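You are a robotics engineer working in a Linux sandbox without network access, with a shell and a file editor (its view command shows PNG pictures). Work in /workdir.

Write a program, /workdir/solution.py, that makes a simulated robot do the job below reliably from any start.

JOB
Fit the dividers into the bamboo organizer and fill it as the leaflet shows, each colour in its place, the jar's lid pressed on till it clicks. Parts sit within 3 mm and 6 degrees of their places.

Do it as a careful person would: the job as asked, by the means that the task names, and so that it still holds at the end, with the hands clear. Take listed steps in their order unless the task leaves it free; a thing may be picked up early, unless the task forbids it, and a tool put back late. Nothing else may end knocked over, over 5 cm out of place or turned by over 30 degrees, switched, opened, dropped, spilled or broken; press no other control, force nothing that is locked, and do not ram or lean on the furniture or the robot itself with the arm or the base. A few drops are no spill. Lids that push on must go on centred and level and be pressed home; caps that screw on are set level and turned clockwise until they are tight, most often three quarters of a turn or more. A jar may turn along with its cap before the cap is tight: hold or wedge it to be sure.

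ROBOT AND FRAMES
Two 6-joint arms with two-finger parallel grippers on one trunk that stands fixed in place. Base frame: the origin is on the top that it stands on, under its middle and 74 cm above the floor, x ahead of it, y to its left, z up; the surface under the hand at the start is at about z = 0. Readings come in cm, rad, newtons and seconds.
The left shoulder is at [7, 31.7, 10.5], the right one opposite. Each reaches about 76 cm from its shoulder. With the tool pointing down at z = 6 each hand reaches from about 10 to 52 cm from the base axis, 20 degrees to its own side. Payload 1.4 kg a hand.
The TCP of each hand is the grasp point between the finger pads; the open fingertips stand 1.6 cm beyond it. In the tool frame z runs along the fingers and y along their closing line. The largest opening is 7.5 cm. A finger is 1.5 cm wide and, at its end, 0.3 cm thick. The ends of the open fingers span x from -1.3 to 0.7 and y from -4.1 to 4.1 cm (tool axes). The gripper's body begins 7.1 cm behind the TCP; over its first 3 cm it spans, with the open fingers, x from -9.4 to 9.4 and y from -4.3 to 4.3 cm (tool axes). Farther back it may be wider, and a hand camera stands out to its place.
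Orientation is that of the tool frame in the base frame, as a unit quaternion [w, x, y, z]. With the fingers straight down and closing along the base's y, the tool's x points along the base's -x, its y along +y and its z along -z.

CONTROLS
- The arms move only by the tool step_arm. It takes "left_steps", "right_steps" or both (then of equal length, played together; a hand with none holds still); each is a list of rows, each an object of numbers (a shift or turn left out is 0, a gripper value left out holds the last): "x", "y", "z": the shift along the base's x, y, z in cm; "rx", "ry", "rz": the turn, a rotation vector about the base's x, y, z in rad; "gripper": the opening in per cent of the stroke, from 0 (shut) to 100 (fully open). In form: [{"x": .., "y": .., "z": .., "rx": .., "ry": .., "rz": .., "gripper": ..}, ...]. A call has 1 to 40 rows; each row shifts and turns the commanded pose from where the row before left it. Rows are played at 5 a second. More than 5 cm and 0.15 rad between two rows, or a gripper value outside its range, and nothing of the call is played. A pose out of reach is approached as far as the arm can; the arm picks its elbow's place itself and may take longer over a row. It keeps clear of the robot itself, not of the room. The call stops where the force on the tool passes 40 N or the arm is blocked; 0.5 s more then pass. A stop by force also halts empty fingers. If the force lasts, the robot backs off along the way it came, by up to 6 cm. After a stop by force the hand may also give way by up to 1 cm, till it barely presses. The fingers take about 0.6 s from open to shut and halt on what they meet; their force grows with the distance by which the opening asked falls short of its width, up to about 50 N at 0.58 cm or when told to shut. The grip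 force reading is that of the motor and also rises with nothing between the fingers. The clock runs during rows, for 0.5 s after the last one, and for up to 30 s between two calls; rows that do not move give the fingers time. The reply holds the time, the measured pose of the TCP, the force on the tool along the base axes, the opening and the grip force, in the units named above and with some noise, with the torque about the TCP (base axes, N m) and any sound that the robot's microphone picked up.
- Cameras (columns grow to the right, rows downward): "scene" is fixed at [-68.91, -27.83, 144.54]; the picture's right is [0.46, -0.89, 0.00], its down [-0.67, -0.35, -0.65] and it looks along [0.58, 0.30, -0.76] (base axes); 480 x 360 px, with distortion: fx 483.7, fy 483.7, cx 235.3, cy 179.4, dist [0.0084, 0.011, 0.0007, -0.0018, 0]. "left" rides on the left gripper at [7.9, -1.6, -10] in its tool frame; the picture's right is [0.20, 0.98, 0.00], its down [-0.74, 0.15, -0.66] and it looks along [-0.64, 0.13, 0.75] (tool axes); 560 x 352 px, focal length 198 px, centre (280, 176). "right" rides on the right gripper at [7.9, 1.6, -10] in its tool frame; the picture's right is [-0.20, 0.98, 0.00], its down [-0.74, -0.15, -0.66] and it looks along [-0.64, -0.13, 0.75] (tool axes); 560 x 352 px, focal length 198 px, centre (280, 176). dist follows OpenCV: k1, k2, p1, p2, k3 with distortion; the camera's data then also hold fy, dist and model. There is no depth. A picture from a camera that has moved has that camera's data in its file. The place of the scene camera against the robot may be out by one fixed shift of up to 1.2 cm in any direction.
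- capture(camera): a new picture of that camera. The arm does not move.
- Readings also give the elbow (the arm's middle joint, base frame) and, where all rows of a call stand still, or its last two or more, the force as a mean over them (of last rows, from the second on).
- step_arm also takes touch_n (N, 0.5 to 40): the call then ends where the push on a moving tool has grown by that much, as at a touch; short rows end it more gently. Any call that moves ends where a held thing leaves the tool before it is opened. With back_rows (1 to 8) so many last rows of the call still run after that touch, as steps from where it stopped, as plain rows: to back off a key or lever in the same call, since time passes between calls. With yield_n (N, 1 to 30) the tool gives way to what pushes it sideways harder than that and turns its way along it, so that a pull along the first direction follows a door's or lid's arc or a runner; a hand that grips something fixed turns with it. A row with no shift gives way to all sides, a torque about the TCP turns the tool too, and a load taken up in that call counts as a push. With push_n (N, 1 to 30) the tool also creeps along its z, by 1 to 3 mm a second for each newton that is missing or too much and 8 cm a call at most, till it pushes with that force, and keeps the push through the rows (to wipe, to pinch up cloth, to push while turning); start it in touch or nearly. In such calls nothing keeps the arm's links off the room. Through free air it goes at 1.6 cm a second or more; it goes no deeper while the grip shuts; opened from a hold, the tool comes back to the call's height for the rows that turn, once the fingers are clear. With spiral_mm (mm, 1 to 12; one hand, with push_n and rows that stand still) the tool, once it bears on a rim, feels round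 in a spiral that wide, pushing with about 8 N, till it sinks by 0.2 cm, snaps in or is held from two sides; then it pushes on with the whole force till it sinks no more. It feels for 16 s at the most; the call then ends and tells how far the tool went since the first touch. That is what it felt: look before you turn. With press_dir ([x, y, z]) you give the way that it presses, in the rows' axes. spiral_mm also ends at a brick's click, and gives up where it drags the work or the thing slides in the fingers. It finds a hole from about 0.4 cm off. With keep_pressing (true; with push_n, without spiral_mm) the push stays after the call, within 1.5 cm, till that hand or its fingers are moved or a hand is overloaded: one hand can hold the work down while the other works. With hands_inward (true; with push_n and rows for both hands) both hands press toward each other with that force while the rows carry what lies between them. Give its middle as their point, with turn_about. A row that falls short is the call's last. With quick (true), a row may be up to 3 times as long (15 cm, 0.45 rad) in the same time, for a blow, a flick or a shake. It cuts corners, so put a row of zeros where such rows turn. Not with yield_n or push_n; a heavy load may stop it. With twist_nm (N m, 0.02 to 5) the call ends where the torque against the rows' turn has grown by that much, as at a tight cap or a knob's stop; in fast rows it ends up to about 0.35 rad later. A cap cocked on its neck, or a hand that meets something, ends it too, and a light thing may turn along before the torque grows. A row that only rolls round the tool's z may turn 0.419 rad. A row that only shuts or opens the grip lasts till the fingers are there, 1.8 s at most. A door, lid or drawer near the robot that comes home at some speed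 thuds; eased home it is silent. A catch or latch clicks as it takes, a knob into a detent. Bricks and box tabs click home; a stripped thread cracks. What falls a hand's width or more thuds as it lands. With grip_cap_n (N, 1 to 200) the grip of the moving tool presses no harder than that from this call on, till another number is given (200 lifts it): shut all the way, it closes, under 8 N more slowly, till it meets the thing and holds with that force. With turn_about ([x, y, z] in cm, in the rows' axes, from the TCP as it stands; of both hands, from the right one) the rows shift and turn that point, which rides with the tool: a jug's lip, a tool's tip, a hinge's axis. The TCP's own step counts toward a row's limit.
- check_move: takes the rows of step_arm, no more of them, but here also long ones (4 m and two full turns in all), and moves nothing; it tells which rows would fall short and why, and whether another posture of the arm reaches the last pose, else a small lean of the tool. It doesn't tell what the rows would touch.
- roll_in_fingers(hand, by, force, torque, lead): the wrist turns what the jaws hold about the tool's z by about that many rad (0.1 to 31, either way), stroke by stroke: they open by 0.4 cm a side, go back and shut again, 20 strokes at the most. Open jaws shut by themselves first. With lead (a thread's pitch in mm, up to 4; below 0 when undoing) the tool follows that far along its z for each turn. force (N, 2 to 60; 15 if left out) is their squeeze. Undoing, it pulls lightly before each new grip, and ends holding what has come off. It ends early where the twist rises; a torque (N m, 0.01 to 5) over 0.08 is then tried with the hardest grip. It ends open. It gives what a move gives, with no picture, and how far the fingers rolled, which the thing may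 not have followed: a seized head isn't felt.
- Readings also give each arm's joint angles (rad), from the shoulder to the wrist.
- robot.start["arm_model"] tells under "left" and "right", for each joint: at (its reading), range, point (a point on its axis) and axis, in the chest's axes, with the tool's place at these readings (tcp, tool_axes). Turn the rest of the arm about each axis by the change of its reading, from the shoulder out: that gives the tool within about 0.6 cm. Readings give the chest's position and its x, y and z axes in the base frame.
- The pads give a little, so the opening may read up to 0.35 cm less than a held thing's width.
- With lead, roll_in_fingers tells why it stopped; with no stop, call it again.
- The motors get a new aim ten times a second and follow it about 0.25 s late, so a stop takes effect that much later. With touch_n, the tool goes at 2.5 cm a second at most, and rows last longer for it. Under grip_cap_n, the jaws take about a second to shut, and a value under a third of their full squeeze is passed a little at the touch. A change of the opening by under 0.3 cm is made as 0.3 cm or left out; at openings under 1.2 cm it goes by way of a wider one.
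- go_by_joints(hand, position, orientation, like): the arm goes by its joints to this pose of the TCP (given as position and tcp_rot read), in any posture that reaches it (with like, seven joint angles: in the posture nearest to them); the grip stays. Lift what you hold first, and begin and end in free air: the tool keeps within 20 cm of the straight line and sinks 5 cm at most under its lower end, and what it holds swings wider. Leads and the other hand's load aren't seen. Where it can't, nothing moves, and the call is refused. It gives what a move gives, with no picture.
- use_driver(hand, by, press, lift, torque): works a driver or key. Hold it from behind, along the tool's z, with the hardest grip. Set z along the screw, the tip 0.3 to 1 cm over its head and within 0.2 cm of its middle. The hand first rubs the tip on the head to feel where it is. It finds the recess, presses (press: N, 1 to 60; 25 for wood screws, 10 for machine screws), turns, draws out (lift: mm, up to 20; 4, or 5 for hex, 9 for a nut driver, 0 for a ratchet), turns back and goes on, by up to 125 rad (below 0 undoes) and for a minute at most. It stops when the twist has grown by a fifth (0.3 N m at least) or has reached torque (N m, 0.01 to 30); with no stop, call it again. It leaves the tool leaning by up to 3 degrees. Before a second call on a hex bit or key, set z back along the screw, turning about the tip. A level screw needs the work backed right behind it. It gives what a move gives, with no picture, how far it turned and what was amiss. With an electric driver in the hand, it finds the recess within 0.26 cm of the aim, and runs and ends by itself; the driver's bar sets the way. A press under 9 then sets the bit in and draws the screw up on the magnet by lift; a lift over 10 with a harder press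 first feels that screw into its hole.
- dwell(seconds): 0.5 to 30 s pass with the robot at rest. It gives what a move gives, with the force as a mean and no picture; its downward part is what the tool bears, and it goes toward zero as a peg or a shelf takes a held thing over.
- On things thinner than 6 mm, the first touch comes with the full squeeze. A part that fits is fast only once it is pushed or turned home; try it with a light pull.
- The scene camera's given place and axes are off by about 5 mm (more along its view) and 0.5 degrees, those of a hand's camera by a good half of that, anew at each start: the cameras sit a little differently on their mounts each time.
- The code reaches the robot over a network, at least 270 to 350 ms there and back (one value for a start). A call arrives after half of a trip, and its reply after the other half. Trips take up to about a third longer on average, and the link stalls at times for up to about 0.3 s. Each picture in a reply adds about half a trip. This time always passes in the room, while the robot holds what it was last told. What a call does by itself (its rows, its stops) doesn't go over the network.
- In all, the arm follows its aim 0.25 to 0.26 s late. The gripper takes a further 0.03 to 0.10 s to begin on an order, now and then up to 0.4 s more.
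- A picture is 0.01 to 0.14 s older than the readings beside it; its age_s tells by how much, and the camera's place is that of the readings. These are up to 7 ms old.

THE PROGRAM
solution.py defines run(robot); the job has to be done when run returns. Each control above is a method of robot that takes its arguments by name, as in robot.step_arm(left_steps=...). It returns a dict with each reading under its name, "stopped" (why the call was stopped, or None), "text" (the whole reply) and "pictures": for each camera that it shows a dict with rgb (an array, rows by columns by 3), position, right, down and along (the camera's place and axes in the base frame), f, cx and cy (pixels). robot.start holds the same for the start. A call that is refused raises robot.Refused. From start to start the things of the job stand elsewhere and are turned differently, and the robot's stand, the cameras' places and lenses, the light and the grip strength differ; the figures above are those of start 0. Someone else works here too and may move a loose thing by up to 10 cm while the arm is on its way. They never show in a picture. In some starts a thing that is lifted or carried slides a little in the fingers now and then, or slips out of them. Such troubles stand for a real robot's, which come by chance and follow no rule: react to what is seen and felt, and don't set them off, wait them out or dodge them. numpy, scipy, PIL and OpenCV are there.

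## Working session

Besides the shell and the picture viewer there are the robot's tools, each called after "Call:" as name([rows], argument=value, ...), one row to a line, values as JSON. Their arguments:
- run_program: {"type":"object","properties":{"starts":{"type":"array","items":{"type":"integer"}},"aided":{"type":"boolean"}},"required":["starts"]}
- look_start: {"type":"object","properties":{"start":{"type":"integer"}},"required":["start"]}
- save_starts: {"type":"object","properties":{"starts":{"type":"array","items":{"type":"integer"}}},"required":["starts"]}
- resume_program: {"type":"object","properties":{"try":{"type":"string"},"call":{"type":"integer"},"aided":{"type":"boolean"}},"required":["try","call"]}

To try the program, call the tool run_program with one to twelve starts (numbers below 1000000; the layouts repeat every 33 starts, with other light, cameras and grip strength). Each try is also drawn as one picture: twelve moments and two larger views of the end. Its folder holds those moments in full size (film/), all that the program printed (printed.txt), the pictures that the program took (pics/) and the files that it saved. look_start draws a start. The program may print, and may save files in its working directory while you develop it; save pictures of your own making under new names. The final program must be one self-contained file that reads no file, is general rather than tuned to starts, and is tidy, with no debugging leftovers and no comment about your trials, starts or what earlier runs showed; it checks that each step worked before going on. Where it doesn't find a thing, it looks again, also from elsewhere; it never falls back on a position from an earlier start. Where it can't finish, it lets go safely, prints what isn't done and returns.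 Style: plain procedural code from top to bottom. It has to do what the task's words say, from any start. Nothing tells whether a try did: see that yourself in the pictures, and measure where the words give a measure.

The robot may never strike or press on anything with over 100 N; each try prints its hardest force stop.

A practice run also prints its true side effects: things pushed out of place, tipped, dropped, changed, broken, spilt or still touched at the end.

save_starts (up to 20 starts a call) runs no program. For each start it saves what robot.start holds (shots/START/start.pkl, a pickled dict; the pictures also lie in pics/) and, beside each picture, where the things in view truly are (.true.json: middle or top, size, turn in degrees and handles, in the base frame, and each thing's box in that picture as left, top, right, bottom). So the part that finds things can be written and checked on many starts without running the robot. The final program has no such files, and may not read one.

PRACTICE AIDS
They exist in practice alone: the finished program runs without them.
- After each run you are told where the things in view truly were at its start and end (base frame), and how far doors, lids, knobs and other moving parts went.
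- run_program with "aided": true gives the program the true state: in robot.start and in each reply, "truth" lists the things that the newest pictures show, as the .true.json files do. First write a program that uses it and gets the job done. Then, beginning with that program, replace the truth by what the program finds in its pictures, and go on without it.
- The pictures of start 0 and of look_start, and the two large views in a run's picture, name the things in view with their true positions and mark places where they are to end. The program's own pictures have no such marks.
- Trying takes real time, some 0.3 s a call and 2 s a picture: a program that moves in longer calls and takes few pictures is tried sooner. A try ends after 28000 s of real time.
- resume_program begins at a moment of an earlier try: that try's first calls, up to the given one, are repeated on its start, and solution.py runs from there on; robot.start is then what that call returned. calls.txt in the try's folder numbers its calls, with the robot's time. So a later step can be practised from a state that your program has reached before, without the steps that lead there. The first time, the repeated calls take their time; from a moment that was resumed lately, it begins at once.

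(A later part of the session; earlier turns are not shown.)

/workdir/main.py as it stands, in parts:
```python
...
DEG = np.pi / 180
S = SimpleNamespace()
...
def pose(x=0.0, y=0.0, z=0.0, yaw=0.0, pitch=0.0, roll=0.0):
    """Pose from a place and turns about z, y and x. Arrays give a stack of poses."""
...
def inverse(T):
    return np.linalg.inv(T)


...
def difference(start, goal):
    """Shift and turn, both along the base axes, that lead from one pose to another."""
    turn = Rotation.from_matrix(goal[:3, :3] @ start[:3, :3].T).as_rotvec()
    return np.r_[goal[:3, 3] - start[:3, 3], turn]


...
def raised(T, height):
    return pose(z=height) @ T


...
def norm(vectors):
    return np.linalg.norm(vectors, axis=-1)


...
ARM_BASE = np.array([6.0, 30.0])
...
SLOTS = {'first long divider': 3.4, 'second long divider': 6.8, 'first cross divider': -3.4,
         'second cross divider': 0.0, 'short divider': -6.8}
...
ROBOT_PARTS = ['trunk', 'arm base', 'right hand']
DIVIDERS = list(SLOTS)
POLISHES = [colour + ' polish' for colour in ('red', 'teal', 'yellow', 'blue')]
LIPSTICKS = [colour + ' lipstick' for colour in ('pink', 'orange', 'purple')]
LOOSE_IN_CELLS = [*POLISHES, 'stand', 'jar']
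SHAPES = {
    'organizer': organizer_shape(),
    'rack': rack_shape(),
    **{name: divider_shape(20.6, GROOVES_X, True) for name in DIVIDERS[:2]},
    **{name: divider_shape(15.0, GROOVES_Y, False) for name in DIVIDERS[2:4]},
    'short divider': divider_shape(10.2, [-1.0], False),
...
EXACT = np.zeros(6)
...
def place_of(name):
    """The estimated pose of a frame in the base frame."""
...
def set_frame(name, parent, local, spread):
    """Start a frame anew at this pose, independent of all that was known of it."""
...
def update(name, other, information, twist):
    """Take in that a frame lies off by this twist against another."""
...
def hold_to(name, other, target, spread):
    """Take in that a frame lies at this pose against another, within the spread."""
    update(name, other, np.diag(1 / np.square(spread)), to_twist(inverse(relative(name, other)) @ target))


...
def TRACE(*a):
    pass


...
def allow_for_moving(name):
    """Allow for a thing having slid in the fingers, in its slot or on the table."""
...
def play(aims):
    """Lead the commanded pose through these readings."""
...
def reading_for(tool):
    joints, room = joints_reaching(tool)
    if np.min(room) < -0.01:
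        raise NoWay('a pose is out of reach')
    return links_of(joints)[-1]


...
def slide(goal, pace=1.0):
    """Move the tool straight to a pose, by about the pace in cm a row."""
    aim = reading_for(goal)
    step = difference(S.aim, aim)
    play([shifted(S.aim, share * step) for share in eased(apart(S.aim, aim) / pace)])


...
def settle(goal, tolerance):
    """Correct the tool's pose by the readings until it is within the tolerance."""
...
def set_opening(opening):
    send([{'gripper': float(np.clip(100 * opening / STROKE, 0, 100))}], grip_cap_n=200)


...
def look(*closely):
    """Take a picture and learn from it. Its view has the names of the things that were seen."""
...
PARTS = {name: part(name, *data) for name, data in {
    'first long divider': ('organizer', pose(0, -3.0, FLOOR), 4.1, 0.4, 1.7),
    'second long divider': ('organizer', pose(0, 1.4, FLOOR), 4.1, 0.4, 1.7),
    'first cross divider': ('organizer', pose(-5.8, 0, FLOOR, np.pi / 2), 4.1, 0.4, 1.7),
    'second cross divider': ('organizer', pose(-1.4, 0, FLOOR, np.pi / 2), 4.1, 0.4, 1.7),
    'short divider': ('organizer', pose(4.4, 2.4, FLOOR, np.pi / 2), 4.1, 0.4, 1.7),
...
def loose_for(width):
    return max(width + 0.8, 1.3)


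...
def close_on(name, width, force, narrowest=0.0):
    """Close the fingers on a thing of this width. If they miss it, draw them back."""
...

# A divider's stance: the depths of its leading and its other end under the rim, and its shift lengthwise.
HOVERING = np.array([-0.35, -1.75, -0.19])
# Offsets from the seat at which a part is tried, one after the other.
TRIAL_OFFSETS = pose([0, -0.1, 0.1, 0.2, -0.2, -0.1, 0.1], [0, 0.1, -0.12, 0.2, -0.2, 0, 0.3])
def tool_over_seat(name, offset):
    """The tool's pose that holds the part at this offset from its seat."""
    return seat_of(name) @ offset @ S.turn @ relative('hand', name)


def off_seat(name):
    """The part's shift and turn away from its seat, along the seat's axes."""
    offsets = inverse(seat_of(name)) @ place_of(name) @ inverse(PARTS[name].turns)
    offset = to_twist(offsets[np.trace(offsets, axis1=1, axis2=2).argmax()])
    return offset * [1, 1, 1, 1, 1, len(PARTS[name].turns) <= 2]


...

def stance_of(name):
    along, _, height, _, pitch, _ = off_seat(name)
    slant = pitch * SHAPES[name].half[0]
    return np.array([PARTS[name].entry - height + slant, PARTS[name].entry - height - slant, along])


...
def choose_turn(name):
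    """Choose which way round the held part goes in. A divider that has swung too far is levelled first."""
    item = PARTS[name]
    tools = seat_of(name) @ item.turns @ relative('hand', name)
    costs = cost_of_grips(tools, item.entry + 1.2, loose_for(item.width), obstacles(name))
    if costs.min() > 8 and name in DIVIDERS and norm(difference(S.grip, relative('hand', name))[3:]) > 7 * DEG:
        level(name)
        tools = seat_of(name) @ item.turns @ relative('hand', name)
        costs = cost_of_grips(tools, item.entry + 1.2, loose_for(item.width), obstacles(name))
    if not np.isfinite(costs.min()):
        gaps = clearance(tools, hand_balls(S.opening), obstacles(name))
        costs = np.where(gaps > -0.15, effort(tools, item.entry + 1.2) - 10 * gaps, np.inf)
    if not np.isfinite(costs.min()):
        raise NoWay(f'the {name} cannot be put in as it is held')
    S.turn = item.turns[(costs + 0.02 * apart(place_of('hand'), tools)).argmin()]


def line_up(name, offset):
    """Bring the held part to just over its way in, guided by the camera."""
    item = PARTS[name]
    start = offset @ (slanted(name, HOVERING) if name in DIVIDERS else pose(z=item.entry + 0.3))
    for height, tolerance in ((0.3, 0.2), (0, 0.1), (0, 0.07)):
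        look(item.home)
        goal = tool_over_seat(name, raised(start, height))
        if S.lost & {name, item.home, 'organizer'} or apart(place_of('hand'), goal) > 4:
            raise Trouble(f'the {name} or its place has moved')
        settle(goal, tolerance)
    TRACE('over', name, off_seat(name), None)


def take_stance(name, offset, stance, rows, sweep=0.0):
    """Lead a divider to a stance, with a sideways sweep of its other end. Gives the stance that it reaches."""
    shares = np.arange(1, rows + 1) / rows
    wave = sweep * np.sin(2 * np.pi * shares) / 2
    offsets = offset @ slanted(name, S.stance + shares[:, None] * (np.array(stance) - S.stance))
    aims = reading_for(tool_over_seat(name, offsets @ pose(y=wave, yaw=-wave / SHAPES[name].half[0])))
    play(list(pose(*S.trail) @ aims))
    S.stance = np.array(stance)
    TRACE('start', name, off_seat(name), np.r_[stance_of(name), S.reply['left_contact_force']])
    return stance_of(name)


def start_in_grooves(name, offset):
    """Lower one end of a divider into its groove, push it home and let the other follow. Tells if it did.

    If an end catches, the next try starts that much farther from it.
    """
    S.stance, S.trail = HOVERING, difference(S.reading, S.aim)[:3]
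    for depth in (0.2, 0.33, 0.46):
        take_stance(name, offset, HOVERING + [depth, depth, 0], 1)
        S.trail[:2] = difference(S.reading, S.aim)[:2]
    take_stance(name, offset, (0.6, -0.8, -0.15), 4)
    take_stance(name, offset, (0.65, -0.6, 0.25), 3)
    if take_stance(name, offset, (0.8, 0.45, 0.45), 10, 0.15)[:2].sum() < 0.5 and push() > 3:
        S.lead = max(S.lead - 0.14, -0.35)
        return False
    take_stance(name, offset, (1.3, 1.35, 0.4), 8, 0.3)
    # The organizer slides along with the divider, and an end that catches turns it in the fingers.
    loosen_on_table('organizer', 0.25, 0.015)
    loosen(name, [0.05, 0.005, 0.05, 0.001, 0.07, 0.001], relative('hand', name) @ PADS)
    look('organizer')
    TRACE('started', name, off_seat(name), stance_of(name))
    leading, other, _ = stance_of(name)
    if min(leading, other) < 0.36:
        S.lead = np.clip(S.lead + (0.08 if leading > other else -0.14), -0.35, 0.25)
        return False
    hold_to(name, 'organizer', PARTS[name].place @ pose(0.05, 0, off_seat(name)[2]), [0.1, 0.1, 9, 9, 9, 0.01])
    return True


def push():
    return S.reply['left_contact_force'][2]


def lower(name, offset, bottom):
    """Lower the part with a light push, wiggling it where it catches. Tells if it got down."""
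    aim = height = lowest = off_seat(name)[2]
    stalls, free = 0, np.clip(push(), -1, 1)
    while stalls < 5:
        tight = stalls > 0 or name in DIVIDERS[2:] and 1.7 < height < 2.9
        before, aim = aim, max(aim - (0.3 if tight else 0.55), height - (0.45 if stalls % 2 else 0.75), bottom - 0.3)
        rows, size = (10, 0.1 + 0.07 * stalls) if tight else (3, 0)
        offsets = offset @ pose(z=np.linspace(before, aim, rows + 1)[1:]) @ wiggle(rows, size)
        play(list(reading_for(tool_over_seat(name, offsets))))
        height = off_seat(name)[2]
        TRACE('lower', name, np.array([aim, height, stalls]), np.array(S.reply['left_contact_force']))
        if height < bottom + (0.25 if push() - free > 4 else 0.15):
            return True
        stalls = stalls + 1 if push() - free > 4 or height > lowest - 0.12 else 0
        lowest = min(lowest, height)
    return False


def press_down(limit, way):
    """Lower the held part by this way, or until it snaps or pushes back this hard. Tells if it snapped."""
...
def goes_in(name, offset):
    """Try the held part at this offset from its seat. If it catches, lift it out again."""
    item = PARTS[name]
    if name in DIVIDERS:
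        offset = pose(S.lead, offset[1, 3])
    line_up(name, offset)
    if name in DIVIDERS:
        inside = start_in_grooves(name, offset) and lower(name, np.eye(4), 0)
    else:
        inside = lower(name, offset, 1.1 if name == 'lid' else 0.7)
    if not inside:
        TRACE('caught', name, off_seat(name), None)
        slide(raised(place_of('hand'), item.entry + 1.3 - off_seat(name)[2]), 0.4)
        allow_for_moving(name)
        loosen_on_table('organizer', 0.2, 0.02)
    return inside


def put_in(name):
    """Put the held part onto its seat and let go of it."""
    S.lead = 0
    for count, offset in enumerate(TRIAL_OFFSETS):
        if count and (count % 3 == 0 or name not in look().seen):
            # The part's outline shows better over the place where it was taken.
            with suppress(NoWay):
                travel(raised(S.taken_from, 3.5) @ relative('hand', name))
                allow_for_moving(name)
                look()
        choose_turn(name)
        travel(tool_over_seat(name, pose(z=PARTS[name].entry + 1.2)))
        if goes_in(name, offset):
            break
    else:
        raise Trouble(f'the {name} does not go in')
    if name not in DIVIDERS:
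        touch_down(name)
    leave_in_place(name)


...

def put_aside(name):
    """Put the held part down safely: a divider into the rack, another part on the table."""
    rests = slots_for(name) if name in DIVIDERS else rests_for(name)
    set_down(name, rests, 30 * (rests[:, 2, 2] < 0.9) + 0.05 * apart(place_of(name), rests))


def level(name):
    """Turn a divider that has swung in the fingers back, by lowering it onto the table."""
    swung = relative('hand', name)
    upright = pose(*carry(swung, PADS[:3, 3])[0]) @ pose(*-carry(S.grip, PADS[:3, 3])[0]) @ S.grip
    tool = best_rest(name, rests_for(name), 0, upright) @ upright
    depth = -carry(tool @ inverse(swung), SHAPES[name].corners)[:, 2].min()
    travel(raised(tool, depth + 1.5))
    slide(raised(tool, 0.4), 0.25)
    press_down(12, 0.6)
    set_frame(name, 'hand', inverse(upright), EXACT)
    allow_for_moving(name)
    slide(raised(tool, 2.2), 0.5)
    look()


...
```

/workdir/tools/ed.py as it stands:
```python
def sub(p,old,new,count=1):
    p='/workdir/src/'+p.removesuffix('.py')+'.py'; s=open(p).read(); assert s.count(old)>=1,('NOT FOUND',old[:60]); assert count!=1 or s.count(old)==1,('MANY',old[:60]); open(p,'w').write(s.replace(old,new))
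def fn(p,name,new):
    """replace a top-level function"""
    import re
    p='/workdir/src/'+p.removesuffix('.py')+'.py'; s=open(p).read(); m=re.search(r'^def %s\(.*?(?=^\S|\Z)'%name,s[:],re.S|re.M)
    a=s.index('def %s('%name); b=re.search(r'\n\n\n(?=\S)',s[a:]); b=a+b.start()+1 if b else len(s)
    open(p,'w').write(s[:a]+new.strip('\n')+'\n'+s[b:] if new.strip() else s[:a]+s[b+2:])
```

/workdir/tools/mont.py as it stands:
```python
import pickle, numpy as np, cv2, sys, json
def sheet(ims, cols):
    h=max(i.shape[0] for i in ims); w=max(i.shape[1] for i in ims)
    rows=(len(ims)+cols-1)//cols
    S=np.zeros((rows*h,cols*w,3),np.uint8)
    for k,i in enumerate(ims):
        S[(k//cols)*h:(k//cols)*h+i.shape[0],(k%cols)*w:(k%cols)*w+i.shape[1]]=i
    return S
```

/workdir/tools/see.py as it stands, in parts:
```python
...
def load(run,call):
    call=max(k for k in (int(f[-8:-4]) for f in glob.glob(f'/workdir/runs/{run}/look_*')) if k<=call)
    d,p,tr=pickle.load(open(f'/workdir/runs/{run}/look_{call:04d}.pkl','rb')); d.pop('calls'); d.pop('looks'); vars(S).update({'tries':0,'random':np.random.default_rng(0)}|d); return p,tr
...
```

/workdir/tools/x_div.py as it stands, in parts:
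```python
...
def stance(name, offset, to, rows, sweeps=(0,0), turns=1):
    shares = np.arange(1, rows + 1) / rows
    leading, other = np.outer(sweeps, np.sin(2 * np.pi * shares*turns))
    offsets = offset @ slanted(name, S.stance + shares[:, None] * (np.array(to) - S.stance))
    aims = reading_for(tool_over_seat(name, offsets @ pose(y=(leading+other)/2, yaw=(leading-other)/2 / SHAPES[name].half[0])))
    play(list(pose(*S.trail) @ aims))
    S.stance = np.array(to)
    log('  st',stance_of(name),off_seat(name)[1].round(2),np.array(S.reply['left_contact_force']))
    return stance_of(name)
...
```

View /workdir/v/m.png

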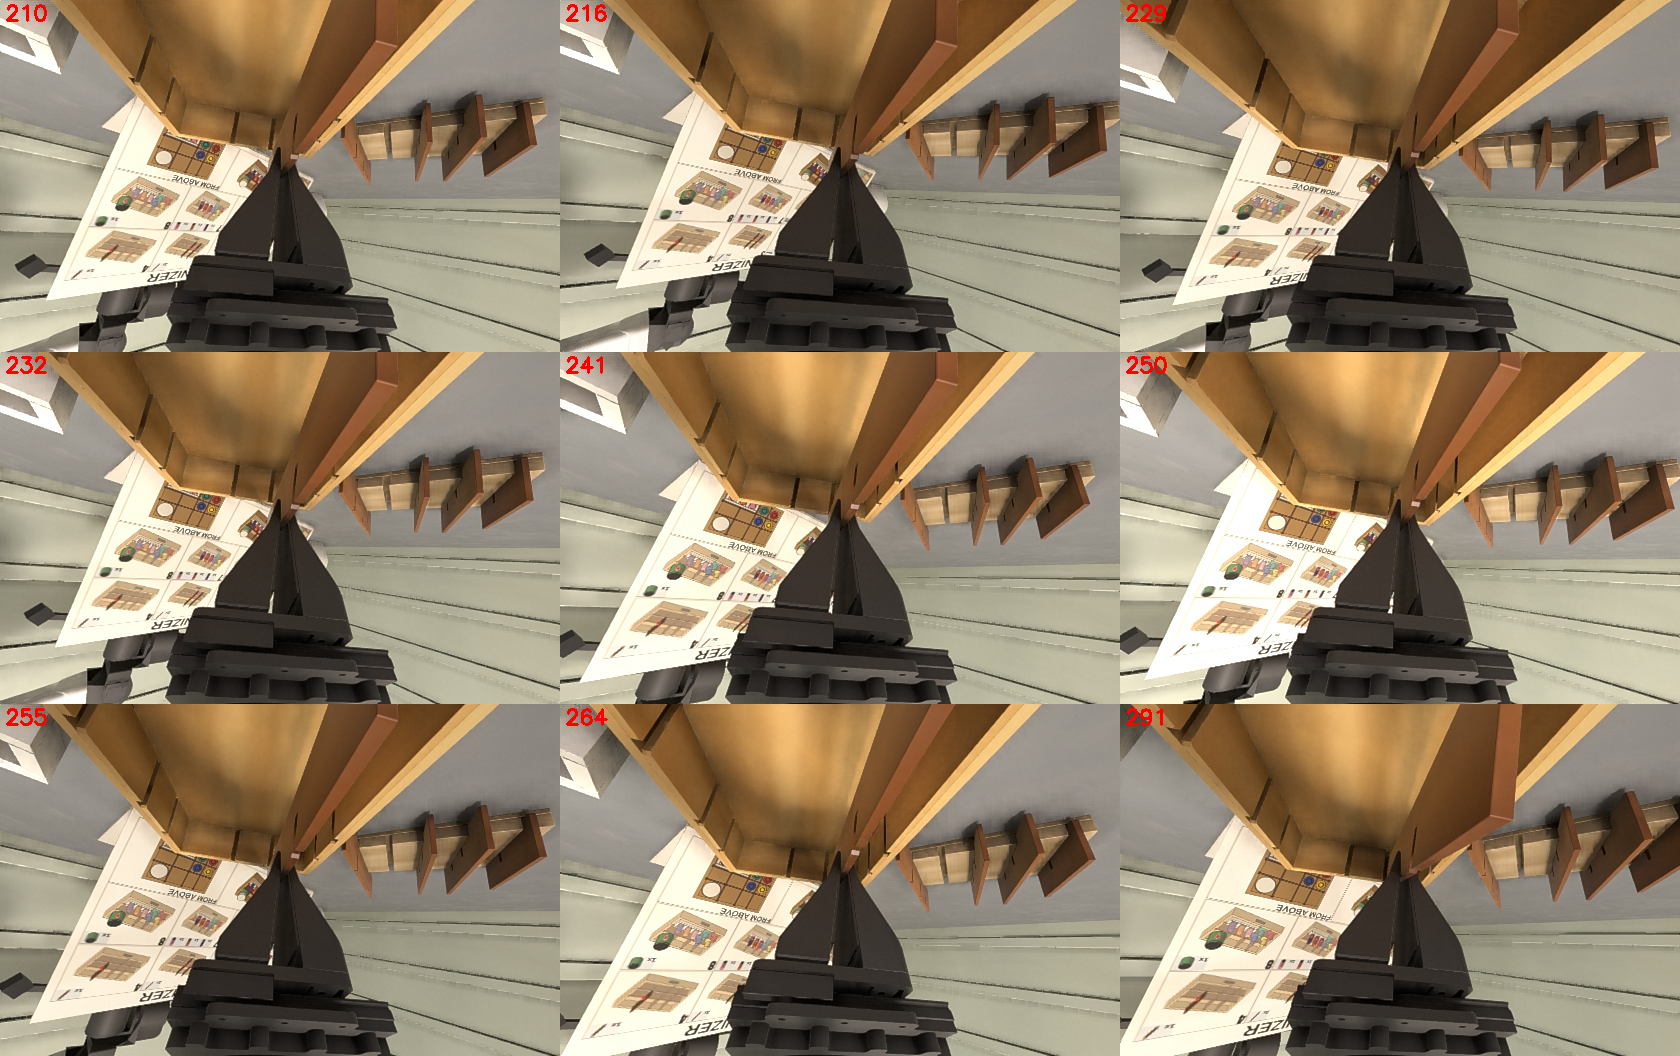

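```bash
cd /workdir; cat src/j_drag.py; cat tools/fake.py; cat tools/dstat.py
```

```text
# ---------------------------------------------------------------- sliding the organizer and the rack

def about_base(radius, azimuth, turn):
    """Poses on the table around the arm's base. At turn 0 their x points at the base."""
    return pose(*ARM_BASE, yaw=azimuth) @ pose(radius, yaw=np.pi + turn)


def polar(T):
    """The radius, azimuth and turn that about_base takes for this pose."""
    out = T[:2, 3] - ARM_BASE
    azimuth = np.arctan2(out[1], out[0])
    return norm(out), azimuth, wrap(yaw_of(T) - azimuth - np.pi)


def outline_of(name):
    """Two rings of points along the outline of a thing and what rides with it, a little over the table."""
    corners = corners_of(riding_with(name))[:, :2]
    hull = corners[ConvexHull(corners).vertices]
    points = np.vstack([np.linspace(a, b, int(norm(b - a) / 1.5) + 1, endpoint=False)
                        for a, b in zip(hull, np.roll(hull, 1, 0))])
    points = np.vstack([points, 0.8 * points])
    return np.c_[points, np.full(len(points), 1.35)]


def room_on_table(name, places, names):
    """The gap that a thing keeps to these others at each pose, or -1 where the table may end."""
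    balls = np.pad(outline_of(name), ((0, 0), (0, 1)))
    gaps = np.full(len(places), -1.0)
    supported = inland(places[:, :3, 3]) > -1
    gaps[supported] = clearance(places[supported], balls, names, 1.0)
    return gaps


def known_table():
    """The edges of the part of the table that is known, since things stand on it."""
    feet = [carry(place_of(name), SHAPES[name].corners) for name in S.known + ['trunk', 'arm base']]
    return ConvexHull(np.vstack(feet)[:, :2]).equations


def inland(points):
    """How far points lie inside the known part of the table."""
    return -(points[..., :2] @ S.table[:, :2].T + S.table[:, 2]).max(-1)


def wall_grips():
    """Grips on the organizer's four walls, with their costs."""
    side, along, turn, tilt = combinations(range(4), [-0.7, -0.35, 0, 0.35, 0.7], [0, np.pi], TILTS[1::2])
    out, half = np.where(side % 2, 10.5, 7.7), np.where(side % 2, 7.2, 10)
    grips = pose(yaw=side * np.pi / 2) @ grip_at(along * half, out, RIM - 1.4, turn, tilt)
    return grips, 3 * abs(along) + 2 * tilt


def clamp_grips():
    """Grips that clamp two neighbouring dividers, and with them the rack, with their costs."""
    left = riding_with('rack')[1:]
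    pairs = np.array([(SLOTS[a] + 1.7, min(SHAPES[a].half[0], SHAPES[b].half[0]))
                      for a in left for b in left if 3 < SLOTS[b] - SLOTS[a] < 4]).reshape(-1, 2)
    pair, along, turn, tilt, roll = combinations(np.arange(len(pairs)), [-0.8, -0.4, 0, 0.4, 0.8, 0.95], [0, np.pi],
                                                 np.array([10, 25, 36, 44, 50, 56]) * DEG, [-0.15, 0, 0.15])
    x, y = along * pairs[pair, 1] * np.cos(turn - np.pi), pairs[pair, 0]
    costs = 0.3 * np.hypot(x, y) + 3 * tilt + 40 * abs(roll) + 4 * (along > 0.9)
    return grip_at(x, y, 3.2 + 0.7 * tilt, turn, tilt, roll), costs


def effort_for(name, places, rise, costs, names=()):
    """The least cost of gripping a part at each of these places, if its grips cost this much."""
    usable = np.flatnonzero(np.isfinite(costs))
    usable = usable[::1 + len(usable) // 50]
    tools = places[:, None, None] @ PARTS[name].grips[usable, ::1 if name == 'stand' else 3]
    efforts = effort(tools, rise)
    if names:
        efforts = crowding(tools[..., None, :, :], efforts, HAND_BALLS + [0, 0, 0, 0.4], names)
    return (efforts.min(2) + costs[usable]).min(1, initial=25)


def cost_of_filling(places):
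    """How badly each pose of the organizer suits the arm for filling it."""
    radius, azimuth, turn = polar(place_of('rack'))
    rack, total = about_base(min(radius, 56), azimuth, np.pi * (abs(turn) > 2)), 0
    for name in DIVIDERS[::2] + ['stand', 'red polish', 'jar']:
        costs = PARTS[name].costs
        if name in DIVIDERS:
            costs = costs + effort(rack @ S.frames[name].local @ PARTS[name].grips[:, 0], 2.5)
        total += 6 * effort_for(name, places @ PARTS[name].place, 5.5, costs)
    return total


def cost_of_emptying(places):
    """How badly each pose of the rack suits the arm for taking out the dividers."""
    costs = []
    for name in riding_with('rack')[1:]:
        # The hand can only take a divider from the end of the rack that faces the arm.
        facing = PARTS[name].grips[:, 0, 0, 0] * (np.cos(polar(place_of('rack'))[2]) + 0.4) > 0
        costs.append(effort_for(name, places @ S.frames[name].local, 2.5,
                                np.where(facing, PARTS[name].costs, np.inf)))
    return 20 * (np.max(costs, 0) - 1.6).clip(0)


def outside_organizer(places, points):
    """How far each set of points stays outside the organizer at each of its poses."""
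    local = carry(inverse(places), points.reshape(-1, 3))[..., :2]
    return (abs(local) - SHAPES['organizer'].half[:2]).max(-1).reshape(len(places), len(points), -1).min(-1)


def cost_to_rack(places):
    """What it costs to serve the rack with the organizer at each of these poses."""
    rack = place_of('rack')
    radius, aside, turn = combinations([46, 50, 53, 56, 59], np.arange(-16, 17, 4) * DEG, [-0.35, 0, 0.35])
    goals = about_base(radius, polar(rack)[1] + aside, turn)
    others = [name for name in obstacles('rack') if name not in riding_with('organizer')]
    goals = np.array([rack, *goals[room_on_table('rack', goals, others) > 0.6]])
    costs = cost_of_emptying(goals) + apart(rack, goals) + 8 * (np.arange(len(goals)) > 0)
    overlap = (1.2 - outside_organizer(places, carry(goals, outline_of('rack')[::3]))).clip(0)
    total = (costs + 15 * overlap).min(1)
    grips, grip_costs = clamp_grips()
    grip_costs = grip_costs + cost_of_grips(rack @ grips, 0.3, wide_for(3.7), others)
    if costs[0] > 30 and np.isfinite(grip_costs).any():
        # The hand camera has to pass beside the organizer while the rack is drawn in.
        cameras = carry(rack @ grips[np.isfinite(grip_costs)], HAND_BALLS[10:11, :3])
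        lanes = cameras + np.linspace(0, 9, 4)[:, None] * unit(np.r_[ARM_BASE - rack[:2, 3], 0])
        overlap = (3.2 - outside_organizer(places, lanes)).clip(0) * (cameras[:, 0, 2] < RIM + 3)
        total += (grip_costs[np.isfinite(grip_costs)] + 15 * overlap).min(1)
    return total


def way_on_table(name, cost_by_turn, cost_by_place=None):
    """Poses along a free way on which a thing slides to where it costs least, and the gain.

    The first cost is the same all round the arm's base, and the second may depend on the place.
    """
    radius, azimuth, turn = polar(place_of(name))
    steps = np.array([np.arange(-18, 9), np.arange(-26, 27), np.arange(-20, 21)], object)
    size = [len(step) for step in steps]
    cells = np.array(combinations(*steps)).T
    states = [radius, azimuth, turn] + cells * [1.25, 1.25 / max(radius, 45), 0.1]
    places, start = about_base(*states.T), np.flatnonzero(~cells.any(1))[0]
    gaps = room_on_table(name, places, obstacles(name))
    free = (gaps > min(0.25, gaps[start] - 0.2)) & (states[:, 0] > 24) & (gaps != -1)
    free[start] = True
    weights = 1 + 12 * np.exp(-gaps / 0.3)
    ends, lengths = [], []
    for move in np.array(combinations(*[[-1, 0, 1]] * 3)).T[:13]:
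        a = np.flatnonzero(free & ((cells + move >= cells[0]) & (cells + move <= cells[-1])).all(1))
        b = a + move @ [size[1] * size[2], size[2], 1]
        ends.append(np.array([a, b])[:, free[b]])
        lengths.append(norm(move) * (weights[a] + weights[b])[free[b]] / 2)
    graph = csr_matrix((np.hstack(lengths), np.hstack(ends)), shape=(len(cells),) * 2)
    total, before = dijkstra(graph, directed=False, indices=start, return_predecessors=True)
    by_turn = cost_by_turn(places.reshape(*size, 4, 4)[:, 26].reshape(-1, 4, 4))
    total += np.broadcast_to(by_turn.reshape(size[0], 1, -1), size).ravel() + weights
    some = np.r_[start, np.argsort(total)[:min(np.isfinite(total).sum(), 9000):3]]
    total = total[some] + (cost_by_place(places[some]) if cost_by_place else 0)
    way = [some[total.argmin()]]
    while way[-1] != start:
        way.append(before[way[-1]])
    way = np.repeat(states[way[::-1]], 2, 0)
    for _ in range(4):
        way[1:-1] = (way[:-2] + 2 * way[1:-1] + way[2:]) / 4
    return about_base(*way.T), total[0] - total.min()


def best_handle(name, way, grips, costs, width):
    """The grip that takes a thing farthest along a way, and the part of the way that it covers."""
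    costs = costs + cost_of_grips(way[0] @ grips, 0.3, wide_for(width), obstacles()) + cost_of_repeating(way[0] @ grips)
    grips, costs = grips[np.isfinite(costs)], costs[np.isfinite(costs)]

    def free(tools):
        return np.isfinite(strain(tools)) & (clearance(tools, hand_balls(loose_for(width)), obstacles(name)) > 0.5)

    reached, going = np.zeros(len(grips), int), np.arange(len(grips))
    for k in range(1, len(way), 2):
        going = going[free(way[k] @ grips[going])]
        # The hand can stop only where it has room to draw back.
        reached[going[free(way[k] @ grips[going] @ BACK)]] = k
    if not reached.any():
        raise Trouble(f'there is no grip for sliding the {name}')
    best = np.argmax(reached + 15 * (reached == len(way) - 1) - costs - 1e3 * (reached == 0))
    TRACE('handle', name, (reached[best], len(way) - 1, costs[best]), grips[best])
    return grips[best], way[:reached[best] + 1]


def lead_along(name, way, lift):
    """Slide the held thing along a way over the table, and let go of it."""
    attach(name, 'hand')
    held, first = relative('hand', name), to_twist(inverse(way[0]) @ place_of(name))
    fading = np.linspace(1, 0, len(way))
    try:
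        play([reading_for(raised(place @ from_twist(share * first) @ held, lift))
              for place, share in zip(way, fading)] + [reading_for(way[-1] @ held)])
    finally:
        place = place_of(name)
        set_frame(name, None, pose(*place[:2, 3], 0, yaw_of(place)), EXACT)
        loosen_on_table(name, 0.7, 0.08)
        let_go()
    look()


def drag(name, *costs_of):
    """Slide the organizer by a wall, or the rack by two dividers, to where it costs least."""
    # Fingers that closed farther on the two dividers would wedge them out of their slots.
    (grips, costs), width, force, narrowest, lift = (
        (wall_grips(), 1.0, 30, 0, 0.15) if name == 'organizer' else (clamp_grips(), 3.7, 5, 2.95, 0))
    for _ in range(8):
        for other in missing():
            with suppress(NotFound):
                search_for(other)
        way, gain = way_on_table(name, *costs_of)
        TRACE('way', name, gain, way)
        if gain < 8:
            return
        grip, way = best_handle(name, way, grips, costs, width)
        planned = {other: place_of(other) for other in LOOSE_THINGS if is_there(other)}
        S.tried.append(way[0] @ grip)
        reach_for(name, grip, wide_for(width), 0.3)
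        S.tried.pop()
        if apart(way[0], place_of(name)) > 1.5 or any(
                other in S.lost or norm((place_of(other) - place)[:2, 3]) > 1.2 for other, place in planned.items()):
            TRACE('replan', name, missing(), None)
            slide(place_of('hand') @ BACK, 0.7)
        else:
            close_on(name, width, force, narrowest)
            lead_along(name, way, lift)


def arrange():
    """Slide the organizer and the rack to where the arm can work at both."""
    drag('organizer', cost_of_filling, cost_to_rack)
    drag('rack', cost_of_emptying)


def make_way_for(name):
    """Slide the organizer to where this part, as it can be taken, can also be put in."""
    item = PARTS[name]
    seat = inverse(place_of('organizer')) @ seat_of(name)
    costs = cost_of_usual_grips(name).min(1)
    around_it = obstacles('organizer')
    drag('organizer', lambda places: 3 * effort_for(name, places @ seat, item.entry + 1.5, costs),
         lambda places: 3 * effort_for(name, places @ seat, item.entry + 1.5, costs, around_it))
from lab import *
import os
ALL=pickle.load(open('/workdir/tools/layouts.pkl','rb'))
class Fake:
    def __init__(s,start): s.start=start; s.T=read_pose(start); s.op=7.5; s.t=0; s.n=0
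    def step_arm(s,left_steps,**k):
        s.n+=1
        for r in left_steps:
            st=np.array([r.get(a,0) for a in('x','y','z','rx','ry','rz')]); assert norm(st[:3])<5 and norm(st[3:])<0.15,st
            s.T=shifted(s.T,st); s.t+=.2
            if 'gripper' in r: s.op=r['gripper']*.075 or s.width
        return dict(left_position=s.T[:3,3],left_tcp_rot=np.roll(Rotation.from_matrix(s.T[:3,:3]).as_quat(),1),left_opening=s.op,left_contact_force=[0,0,0],left_gripper_force=0,stopped=None,text='click',t=s.t)
    def check_move(s,**k): return {'text':'every row is in reach'}
def setup(n,noise=0,seed=0):
    start=pickle.load(open(f'/workdir/shots/{n}/start.pkl','rb')); T=ALL[n]; rng=np.random.default_rng(seed)
    start_estimates(start); S.robot=Fake(start); S.aim=S.reading; S.held=None; S.heard=''
    for k in LOOSE_THINGS+['leaflet']:
        e=rng.normal(size=3)*noise*(4 if k=='leaflet' else 1)
        set_frame(k,None,T[k]@pose(e[0],e[1],0,e[2]*.02),EXACT); S.known.append(k)
    S.known+=DIVIDERS; S.table=known_table()
M.look=lambda *a:SimpleNamespace(seen=set(S.known))
oc=M.close_on
def co(name,width,*a): S.robot.width=width; oc(name,width,*a)
M.close_on=co
def pol(T):
    o=T[:2,3]-ARM_BASE; az=np.arctan2(o[1],o[0]); return 'r%.0f az%.0f h%.0f'%(norm(o),az/DEG,wrap(yaw_of(T)+np.pi-az)/DEG)
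def tilt(G): return np.arctan2(G[:2,2]@-G[:2,0],-G[2,2]*norm(G[:2,0]))/DEG
msg=[]
def tr(k,name,a,b):
    if k=='grip': msg.append('%s%.1f'%(name[:2],a))
    if k=='handle': msg.append('[%s %d/%d c%.0f t%.0f]'%(name[:3],*a,tilt(b)))
M.TRACE=tr
def state(): return {k:place_of(k) for k in S.known if k not in DIVIDERS or 1}
if __name__=='__main__':
  ims=[]
  for n in map(int,sys.argv[1:]) if sys.argv[1:] else range(33):
    setup(n,float(os.environ.get('N',0)),int(os.environ.get('SEED',0))); msg.clear(); t0=time.time()
    try:
        travel(around(27,0,17,.4))
        M.arrange()
        for k,c in (('organizer',cost_of_filling),('rack',cost_of_emptying)): msg.append(pol(place_of(k))+' c%.0f'%c(place_of(k)[None])[0])
        ims.append(topview(state(),2.2,label=str(n),extra=[(carry(ALL[n][k],SHAPES[k].middle+SHAPES[k].half*np.array([[1,1,0],[1,-1,0],[-1,-1,0],[-1,1,0]])),(0,255,0)) for k in('organizer','rack')]))
        for k in PARTS:
            try: choose_grip(k)
            except Trouble: msg.append('!way '+k); M.make_way_for(k); msg.append(pol(place_of('organizer'))); choose_grip(k)
            set_frame(k,PARTS[k].home,PARTS[k].place,EXACT)
    except Trouble as e: msg.append('!!! '+str(e))
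    print(n,' '.join(m for m in msg if m[0]=='[' or m[0]=='!' or ' ' in m or float(m[2:])>4),'%.0fs'%(time.time()-t0),flush=True)
  cv2.imwrite('/workdir/v/a.png',sheet(ims,7))
"""dstat.py RUN... : tries per divider, with true against estimated offsets at the last look before each try"""
from lab import *
import glob,collections,os
from devrun import true_name
V=os.environ.get('V')
cnt=collections.defaultdict(list); rows=[]
for run in sys.argv[1:]:
  for d in sorted(glob.glob(f'/workdir/runs/{run}*')):
    if not os.path.exists(d+'/log.txt'): continue
    L=open(d+'/log.txt').read().split('\n'); out=[]
    for n in DIVIDERS:
        ov=[(i,int(l.split()[0])) for i,l in enumerate(L) if ' over '+n in l]
        if not ov: continue
        cnt[n].append(len(ov)); out.append(len(ov))
        calls=np.array(sorted(int(f[-8:-4]) for f in glob.glob(d+'/look_*')))
        for j,(i,c) in enumerate(ov):
            if not len(calls): continue
            k=calls[calls<=c][-1]; s,p,tr=pickle.load(open(d+'/look_%04d.pkl'%k,'rb')); vars(S).update(s)
            if not tr: continue
            o=[t for t in tr if t['name']=='bamboo organizer']; ts=[t for t in tr if t['name']==true_name(n)]
            if not o or not ts: continue
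            t=max(ts,key=lambda t:t['centre'][2]); O=pose(*o[0]['centre'][:2],0,o[0]['yaw']*DEG)@PARTS[n].place
            true=carry(inverse(O),np.array([t['centre']],float))[0]; est=carry(inverse(seat_of(n))@place_of(n),np.array([[0,0,2.]]))[0]
            fails=j<len(ov)-1
            st=[l for l in L[i:ov[j+1][0] if fails else None] if ' started '+n in l]
            rows.append((DIVIDERS.index(n),j,fails,*(true-est),*off_seat(n)[:2]))
            if V and len(ov)>=int(V): print(d[-11:],n[:9],j,'FAIL' if fails else 'ok  ','true-est',true-est,'dyaw %.1f'%(wrap(2*(t['yaw']*DEG-yaw_of(O)))/2/DEG-off_seat(n)[5]/DEG),'tilt',t['tilt'],st[0].split('] [')[-1] if st else '')
    print(d[-12:],out)
for n in DIVIDERS: print(n,collections.Counter(cnt[n]))
R=np.array(rows,float)
for k in range(5):
    for f in (0,1):
        r=R[(R[:,0]==k)&(R[:,2]==f)]
        if len(r): print(k,f,len(r),'mean',r[:,3:6].mean(0),'sd',r[:,3:6].std(0))
```

```bash
cd /workdir/tools; export OMP_NUM_THREADS=1 OPENBLAS_NUM_THREADS=1; cat > hstat.py <<'E'
from lab import *
import glob,collections,os
C=collections.defaultdict(list)
for d in sorted(glob.glob('/workdir/runs/0[23]*')):
    if not os.path.exists(d+'/log.txt') or int(d.split('/')[-1][:3])<int(sys.argv[1]): continue
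    L=open(d+'/log.txt').read().split('\n'); out=[]
    for n in DIVIDERS:
        f=d+'/snap_'+n.replace(' ','_')+'.pkl'
        if not os.path.exists(f): continue
        try: s=pickle.load(open(f,'rb')); vars(S).update(s)
        except Exception as e: continue
        k=sum(' over '+n in l for l in L)
        if not k: continue
        G=S.grip; far=-G[0,0]
        ax=place_of(n)[:2,0]; o=place_of(n)[:2,3]-ARM_BASE
        out.append('%+.0f/%+.1f/%+.1f:%d'%(np.sign(far),ax@o/norm(o),G[0,3],k)); C[n,np.sign(far)].append(k)
    if out: print(d[-12:],*out)
for k in sorted(C): print(k,C[k])
E
python3 hstat.py 28 | tail -60
```

```text
/030_start36 -1/-0.8/+3.4:1 -1/-0.8/+0.5:1 -1/-0.5/-0.7:1 -1/-0.5/-0.7:1 -1/-0.6/+1.7:1
/030_start38 -1/-0.6/+0.5:1 -1/-0.6/+0.5:3 -1/-0.7/-0.7:1 -1/-0.8/-0.7:1 -1/-0.8/+1.7:1
/030_start42 -1/-0.9/+0.4:1 -1/-1.0/+4.1:1 -1/-0.3/-0.3:1 -1/-0.3/-0.2:1 -1/-0.3/+1.5:1
/030_start43 -1/-0.6/+0.5:1 -1/-0.7/+0.5:1
/030_start47 -1/-0.9/+0.5:1 -1/-0.9/-0.7:1 -1/-0.4/-0.7:1 -1/-0.4/-0.7:1 -1/-0.4/+1.7:1
/030_start63 -1/-1.0/+0.4:1 -1/-1.0/+0.5:1 -1/-0.2/-0.2:1 -1/-0.2/-0.2:2 -1/-0.1/+1.6:1
/031_start50 -1/-0.9/+0.5:1 -1/-1.0/+0.5:1 -1/-0.2/-0.7:1 -1/-0.2/-0.7:1 -1/-0.2/+1.6:1
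/031_start74 -1/-0.6/+0.5:1 -1/-0.7/+0.5:1 -1/-0.7/-0.7:1 -1/-0.7/-0.7:1 -1/-0.8/+1.6:1
/031_start75 -1/-0.9/+0.4:4 -1/-1.0/+2.8:2 -1/-0.3/-0.3:1 -1/-0.3/-0.2:1 -1/-0.3/+1.5:2
/031_start76 -1/-0.7/+0.5:1 -1/-0.7/+0.5:1 -1/-0.6/+4.0:1 -1/-0.7/+4.0:1 -1/-0.7/+1.7:1
/031_start80 -1/-0.9/+0.5:1 -1/-0.9/-0.1:3 -1/-0.3/-0.7:1 -1/-0.4/-0.7:1 -1/-0.4/+1.7:1
/031_start82 -1/-0.8/+0.5:1 -1/-0.8/+0.5:2 -1/-0.5/-0.7:1 -1/-0.6/-0.7:1 -1/-0.6/+2.2:1
032_start115 -1/-0.8/+0.5:1 -1/-0.8/+0.5:1 -1/-0.5/-0.7:1 -1/-0.5/-0.7:1 -1/-0.6/+2.8:1
/032_start37 -1/-0.9/+0.5:4 -1/-0.9/+3.4:2 -1/-0.4/-0.7:1 -1/-0.4/-0.7:1 -1/-0.4/+1.7:1
/032_start68 -1/-0.8/+0.5:1 -1/-0.9/+3.4:2 -1/-0.5/-0.7:1 -1/-0.5/-0.7:1 -1/-0.5/+2.8:1
/032_start85 -1/-0.5/+0.5:1 -1/-0.5/+4.0:1 -1/-0.8/-0.7:1 -1/-0.8/-0.7:1 -1/-0.9/+1.7:1
037_start113 -1/-0.8/+0.5:1 -1/-0.8/+0.5:1 -1/-0.5/-0.7:1 -1/-0.5/-0.7:1 -1/-0.6/+1.6:1
/037_start37 -1/-0.8/+0.5:4 -1/-0.9/+3.4:1 -1/-0.4/-0.7:1 -1/-0.5/-0.7:1 -1/-0.5/+1.7:1
/037_start39 -1/-0.9/+0.5:1 -1/-0.9/-0.1:1 -1/-0.3/-0.7:1 -1/-0.4/-0.7:1 -1/-0.3/+1.6:1
/037_start55 -1/-0.6/+0.5:1 -1/-0.7/+0.5:2 -1/-0.7/+4.1:1 -1/-0.7/-0.7:1 -1/-0.8/+1.1:1
/037_start66 -1/-1.0/+0.4:9 -1/-1.0/+0.4:2 -1/-0.2/-0.3:1 -1/-0.2/-0.3:1 -1/-0.1/+1.5:1
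/037_start68 -1/-0.9/+0.5:1 -1/-0.9/+0.5:1 -1/-0.4/-0.1:1 -1/-0.4/-0.7:1 -1/-0.4/+1.7:1
('first cross divider', np.float64(-1.0)) [1, 1, 1, 1, 1, 1, 1, 1, 1, 1, 1, 1, 1, 1, 1, 1, 1, 1, 1, 1, 1]
('first long divider', np.float64(-1.0)) [1, 1, 1, 1, 1, 1, 1, 1, 4, 1, 1, 1, 1, 4, 1, 1, 1, 4, 1, 1, 9, 1]
('second cross divider', np.float64(-1.0)) [1, 1, 1, 1, 2, 1, 1, 1, 1, 1, 1, 1, 1, 1, 1, 1, 1, 1, 1, 1, 1]
('second long divider', np.float64(-1.0)) [1, 3, 1, 1, 1, 1, 1, 1, 2, 1, 3, 2, 1, 2, 2, 1, 1, 1, 1, 2, 2, 1]
('short divider', np.float64(-1.0)) [1, 1, 1, 1, 1, 1, 1, 2, 1, 1, 1, 1, 1, 1, 1, 1, 1, 1, 1, 1, 1]
```

```bash
cd /workdir; cp -r src /tmp/src_040; cat tools/ed.py; cat > /tmp/e1.py <<'E'
import sys; sys.path.insert(0,'/workdir/tools')
from ed import *
sub('i_put','''# A divider's stance: the depths of its leading and its other end under the rim, and its shift lengthwise.
HOVERING = np.array([-0.35, -1.75, -0.19])
''','''# A divider's stance is the depth of its leading end under the rim, that of its other end, and its shift forward.
# Its way into the grooves lists stances, each with the rows that lead to it and the sideways sweeps of the two ends.
LONG_WAY_IN = [((0.7, -0.8, -0.6), 4, (0, 0)),
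               ((0.75, -0.6, 0.1), 3, (0, 0)),
               ((0.8, -0.5, 0.55), 24, (0.55, 0.55)),
               ((0.8, 0.2, 0.5), 5, (0, 0)),
               ((0.9, 0.6, 0.45), 20, (0, 0.55))]
CROSS_WAY_IN = [((0.6, -0.8, -0.15), 4, (0, 0)),
                ((0.65, -0.6, 0.25), 3, (0, 0)),
                ((0.8, 0.45, 0.45), 10, (0, 0.15))]
''')
fn('i_put','slanted','''def forward(name):
    """Which way along its x a divider's leading end lies."""
    return -1 if name in LONG_DIVIDERS else 1


def hovering(name):
    return np.array([-0.35, -1.75, -0.6 if name in LONG_DIVIDERS else -0.19])


def slanted(name, stances):
    """A divider's offsets from its seat in these stances."""
    leading, other, shift = stances.T
    return pose(forward(name) * shift, 0, PARTS[name].entry - (leading + other) / 2,
                pitch=forward(name) * (leading - other) / (2 * SHAPES[name].half[0]))
''')
fn('i_put','stance_of','''def stance_of(name):
    along, _, height, _, pitch, _ = off_seat(name)
    depth, slant = PARTS[name].entry - height, forward(name) * pitch * SHAPES[name].half[0]
    return np.array([depth + slant, depth - slant, forward(name) * along])
''')
sub('i_put','slanted(name, HOVERING)','slanted(name, hovering(name))')
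fn('i_put','take_stance','''def take_stance(name, offset, stance, rows, sweeps=(0, 0)):
    """Lead a divider to a stance, while its two ends sweep sideways."""
    shares = np.arange(1, rows + 1) / rows
    leading, other = np.outer(sweeps, np.sin(2 * np.pi * round(rows / 10) * shares))
    offsets = (offset @ slanted(name, S.stance + shares[:, None] * (stance - S.stance)) @
               pose(y=(leading + other) / 2, yaw=forward(name) * (leading - other) / (2 * SHAPES[name].half[0])))
    play(list(pose(*S.trail) @ reading_for(tool_over_seat(name, offsets))))
    S.stance = np.array(stance)
    TRACE('start', name, off_seat(name), np.r_[stance_of(name), S.reply['left_contact_force']])
''')
sub('i_put','''    S.stance, S.trail = HOVERING, difference(S.reading, S.aim)[:3]
    for depth in (0.2, 0.33, 0.46):
        take_stance(name, offset, HOVERING + [depth, depth, 0], 1)
        S.trail[:2] = difference(S.reading, S.aim)[:2]
    take_stance(name, offset, (0.6, -0.8, -0.15), 4)
    take_stance(name, offset, (0.65, -0.6, 0.25), 3)
    if take_stance(name, offset, (0.8, 0.45, 0.45), 10, 0.15)[:2].sum() < 0.5 and push() > 3:
        S.lead = max(S.lead - 0.14, -0.35)
        return False
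    take_stance(name, offset, (1.3, 1.35, 0.4), 8, 0.3)
''','''    S.stance, S.trail = hovering(name), difference(S.reading, S.aim)[:3]
    for depth in (0.2, 0.33, 0.46):
        take_stance(name, offset, hovering(name) + [depth, depth, 0], 1)
        S.trail[:2] = difference(S.reading, S.aim)[:2]
    for stance, rows, sweeps in LONG_WAY_IN if name in LONG_DIVIDERS else CROSS_WAY_IN:
        take_stance(name, offset, stance, rows, sweeps)
    if stance_of(name)[:2].sum() < 0.5 and push() > 3:
        S.lead = max(S.lead - 0.14, -0.35)
        return False
    take_stance(name, offset, (1.3, 1.35, 0.4), 8, (0, 0.3))
''')
sub('i_put','''    hold_to(name, 'organizer', PARTS[name].place @ pose(0.05, 0, off_seat(name)[2]), [0.1, 0.1, 9, 9, 9, 0.01])''',
'''    in_grooves = PARTS[name].place @ pose(0.05 * forward(name), 0, off_seat(name)[2])
    hold_to(name, 'organizer', in_grooves, [0.1, 0.1, 9, 9, 9, 0.01])''')
sub('i_put','offset = pose(S.lead, offset[1, 3])','offset = pose(forward(name) * S.lead, offset[1, 3])')
sub('i_put','name in DIVIDERS[2:] and 1.7','name in CROSS_DIVIDERS and 1.7')
sub('i_put','if count and (count % 3 == 0 or name not in look().seen):','if name in S.lost or count and (count % 3 == 0 or name not in look().seen):')
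sub('i_put','> 7 * DEG:','> 4 * DEG:')
sub('b_shapes',"DIVIDERS = list(SLOTS)\n","DIVIDERS = list(SLOTS)\nLONG_DIVIDERS, CROSS_DIVIDERS = DIVIDERS[:2], DIVIDERS[2:]\n")
sub('b_shapes',"for name in DIVIDERS[:2]}","for name in LONG_DIVIDERS}")
sub('b_shapes',"for name in DIVIDERS[2:4]}","for name in CROSS_DIVIDERS[:2]}")
sub('z_run','''                put_aside(name)
            if not near''','''                with suppress(NoWay):
                    put_aside(name)
            if not near''')
sub('k_fallen','''    press_down(12, 0.6)
    set_frame(name, 'hand', inverse(upright), EXACT)
    allow_for_moving(name)
    slide(raised(tool, 2.2), 0.5)
    look()
''','''    press_down(8, 0.5)
    # It settles on its edge between the loosened fingers.
    S.held = None
    set_frame(name, None, tool @ inverse(upright), EXACT)
    set_opening(loose_for(S.width))
    settle(tool, 0.15)
    close_on(name, S.width, 200)
    set_frame(name, 'hand', inverse(upright), EXACT)
    allow_for_moving(name)
    slide(raised(tool, 2.2), 0.5)
    look()
''')
sub('k_fallen','''by lowering it onto the table."""''','''by standing it on the table and gripping it anew."""''')
E
python3 /tmp/e1.py && python3 build.py; grep -n "DIVIDERS\[" src/*.py; cat src/f_ways.py | sed -n 1,70p
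```

```text
def sub(p,old,new,count=1):
    p='/workdir/src/'+p.removesuffix('.py')+'.py'; s=open(p).read(); assert s.count(old)>=1,('NOT FOUND',old[:60]); assert count!=1 or s.count(old)==1,('MANY',old[:60]); open(p,'w').write(s.replace(old,new))
def fn(p,name,new):
    """replace a top-level function"""
    import re
    p='/workdir/src/'+p.removesuffix('.py')+'.py'; s=open(p).read(); m=re.search(r'^def %s\(.*?(?=^\S|\Z)'%name,s[:],re.S|re.M)
    a=s.index('def %s('%name); b=re.search(r'\n\n\n(?=\S)',s[a:]); b=a+b.start()+1 if b else len(s)
    open(p,'w').write(s[:a]+new.strip('\n')+'\n'+s[b:] if new.strip() else s[:a]+s[b+2:])
src/b_shapes.py:134:LONG_DIVIDERS, CROSS_DIVIDERS = DIVIDERS[:2], DIVIDERS[2:]
src/b_shapes.py:143:    **{name: divider_shape(15.0, GROOVES_Y, False) for name in CROSS_DIVIDERS[:2]},
src/j_drag.py:82:    for name in DIVIDERS[::2] + ['stand', 'red polish', 'jar']:


# ---------------------------------------------------------------- clearance and free ways

FAR = 2.0
HAND_BALLS = np.array([(x, y, z, 2.4) for x in (-7, -1.6) for y in (-2.6, 2.6) for z in (-9.3, -13)] +
                      [(-4.3, 0, -10, 3), (4, -1, -11, 2), (8.7, -1.7, -11, 2.1),
                       (-4.4, 0, -17, 5), (-4.4, 0, -23, 5), (-8.6, -2.9, -6.8, 1.5), (-8.6, 2.9, -6.8, 1.5)])


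def skin_of(name, frame):
    """Points on a thing and on what rides with it, as balls without radius in this frame."""
    points = np.vstack([carry(relative(part, frame), SHAPES[part].skin) for part in riding_with(name)])
    return np.c_[points, np.zeros(len(points))]


def hand_balls(opening):
    """Balls that cover the hand at this opening, in the tool's frame."""
    points = np.vstack([np.vstack([SHAPES[finger].corners, SHAPES[finger].skin]) + [0, side * opening / 2, 0]
                        for finger, side in zip(FINGERS, (-1, 1))])
    return np.vstack([HAND_BALLS, np.c_[points, np.zeros(len(points))]])


def moving_balls():
    """Balls that cover the hand as it is now, and what it holds."""
    return np.vstack([hand_balls(S.opening), skin_of(S.held, 'hand')]) if S.held else hand_balls(S.opening)


def obstacles(leaving_out=None):
    left_out = riding_with(leaving_out) if leaving_out else []
    return [name for name in S.known + ROBOT_PARTS if name not in left_out]


def clearance(tools, balls, names, caution=1.5):
    """The least gap between balls that ride with each pose and the table or these things."""
    if len(tools) * len(balls) > 300000:
        return np.hstack([clearance(some, balls, names, caution) for some in np.array_split(tools, 2)])
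    points = carry(tools, balls[:, :3])
    radii = np.broadcast_to(balls[:, 3], points.shape[:-1])
    gaps = np.minimum(points[..., 2] - radii, FAR)
    low, high = (points - radii[..., None]).min(1), (points + radii[..., None]).max(1)
    for name in names:
        model, T = SHAPES[name], place_of(name)
        margin = caution if name == 'leaflet' else 0
        middle, half = carry(T, model.middle)[0], abs(T[:3, :3]) @ model.half + FAR + margin
        close = np.flatnonzero(((low < middle + half) & (high > middle - half)).all(-1))
        local = (points[close] - T[:3, 3]) @ T[:3, :3]
        outside = norm(np.maximum(abs(local - model.middle) - model.half, 0))
        rows, columns = np.nonzero(outside - radii[close] < FAR + margin)
        heights = local[rows, columns] @ model.planes[..., :3].transpose(0, 2, 1) + model.planes[:, None, :, 3]
        gap = np.maximum(heights.max(-1).min(0), np.where(outside > 0, outside, -np.inf)[rows, columns])
        at = close[rows], columns
        gaps[at] = np.minimum(gaps[at], gap - radii[at] - margin)
    return gaps.min(1)


def joints_reaching(tools):
    """Joint readings that bring the true tool to these poses, and their room to the limits."""
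    joints = joints_for(inverse(place_of('base')) @ tools @ inverse(S.frames['hand'].local))
    return joints - S.joint_error, np.minimum(room_of(joints), room_of(joints - S.joint_error))


def true_tools(joints):
    return place_of('base') @ links_of(joints + S.joint_error)[-1] @ S.frames['hand'].local


def strain(tools):
    """A cost for poses near the limits of the arm. It is infinite beyond them."""
    room = joints_reaching(tools)[1]
    return np.where(room > 0.05, 6 * np.exp(-room.clip(0) / 0.08), np.inf)
```

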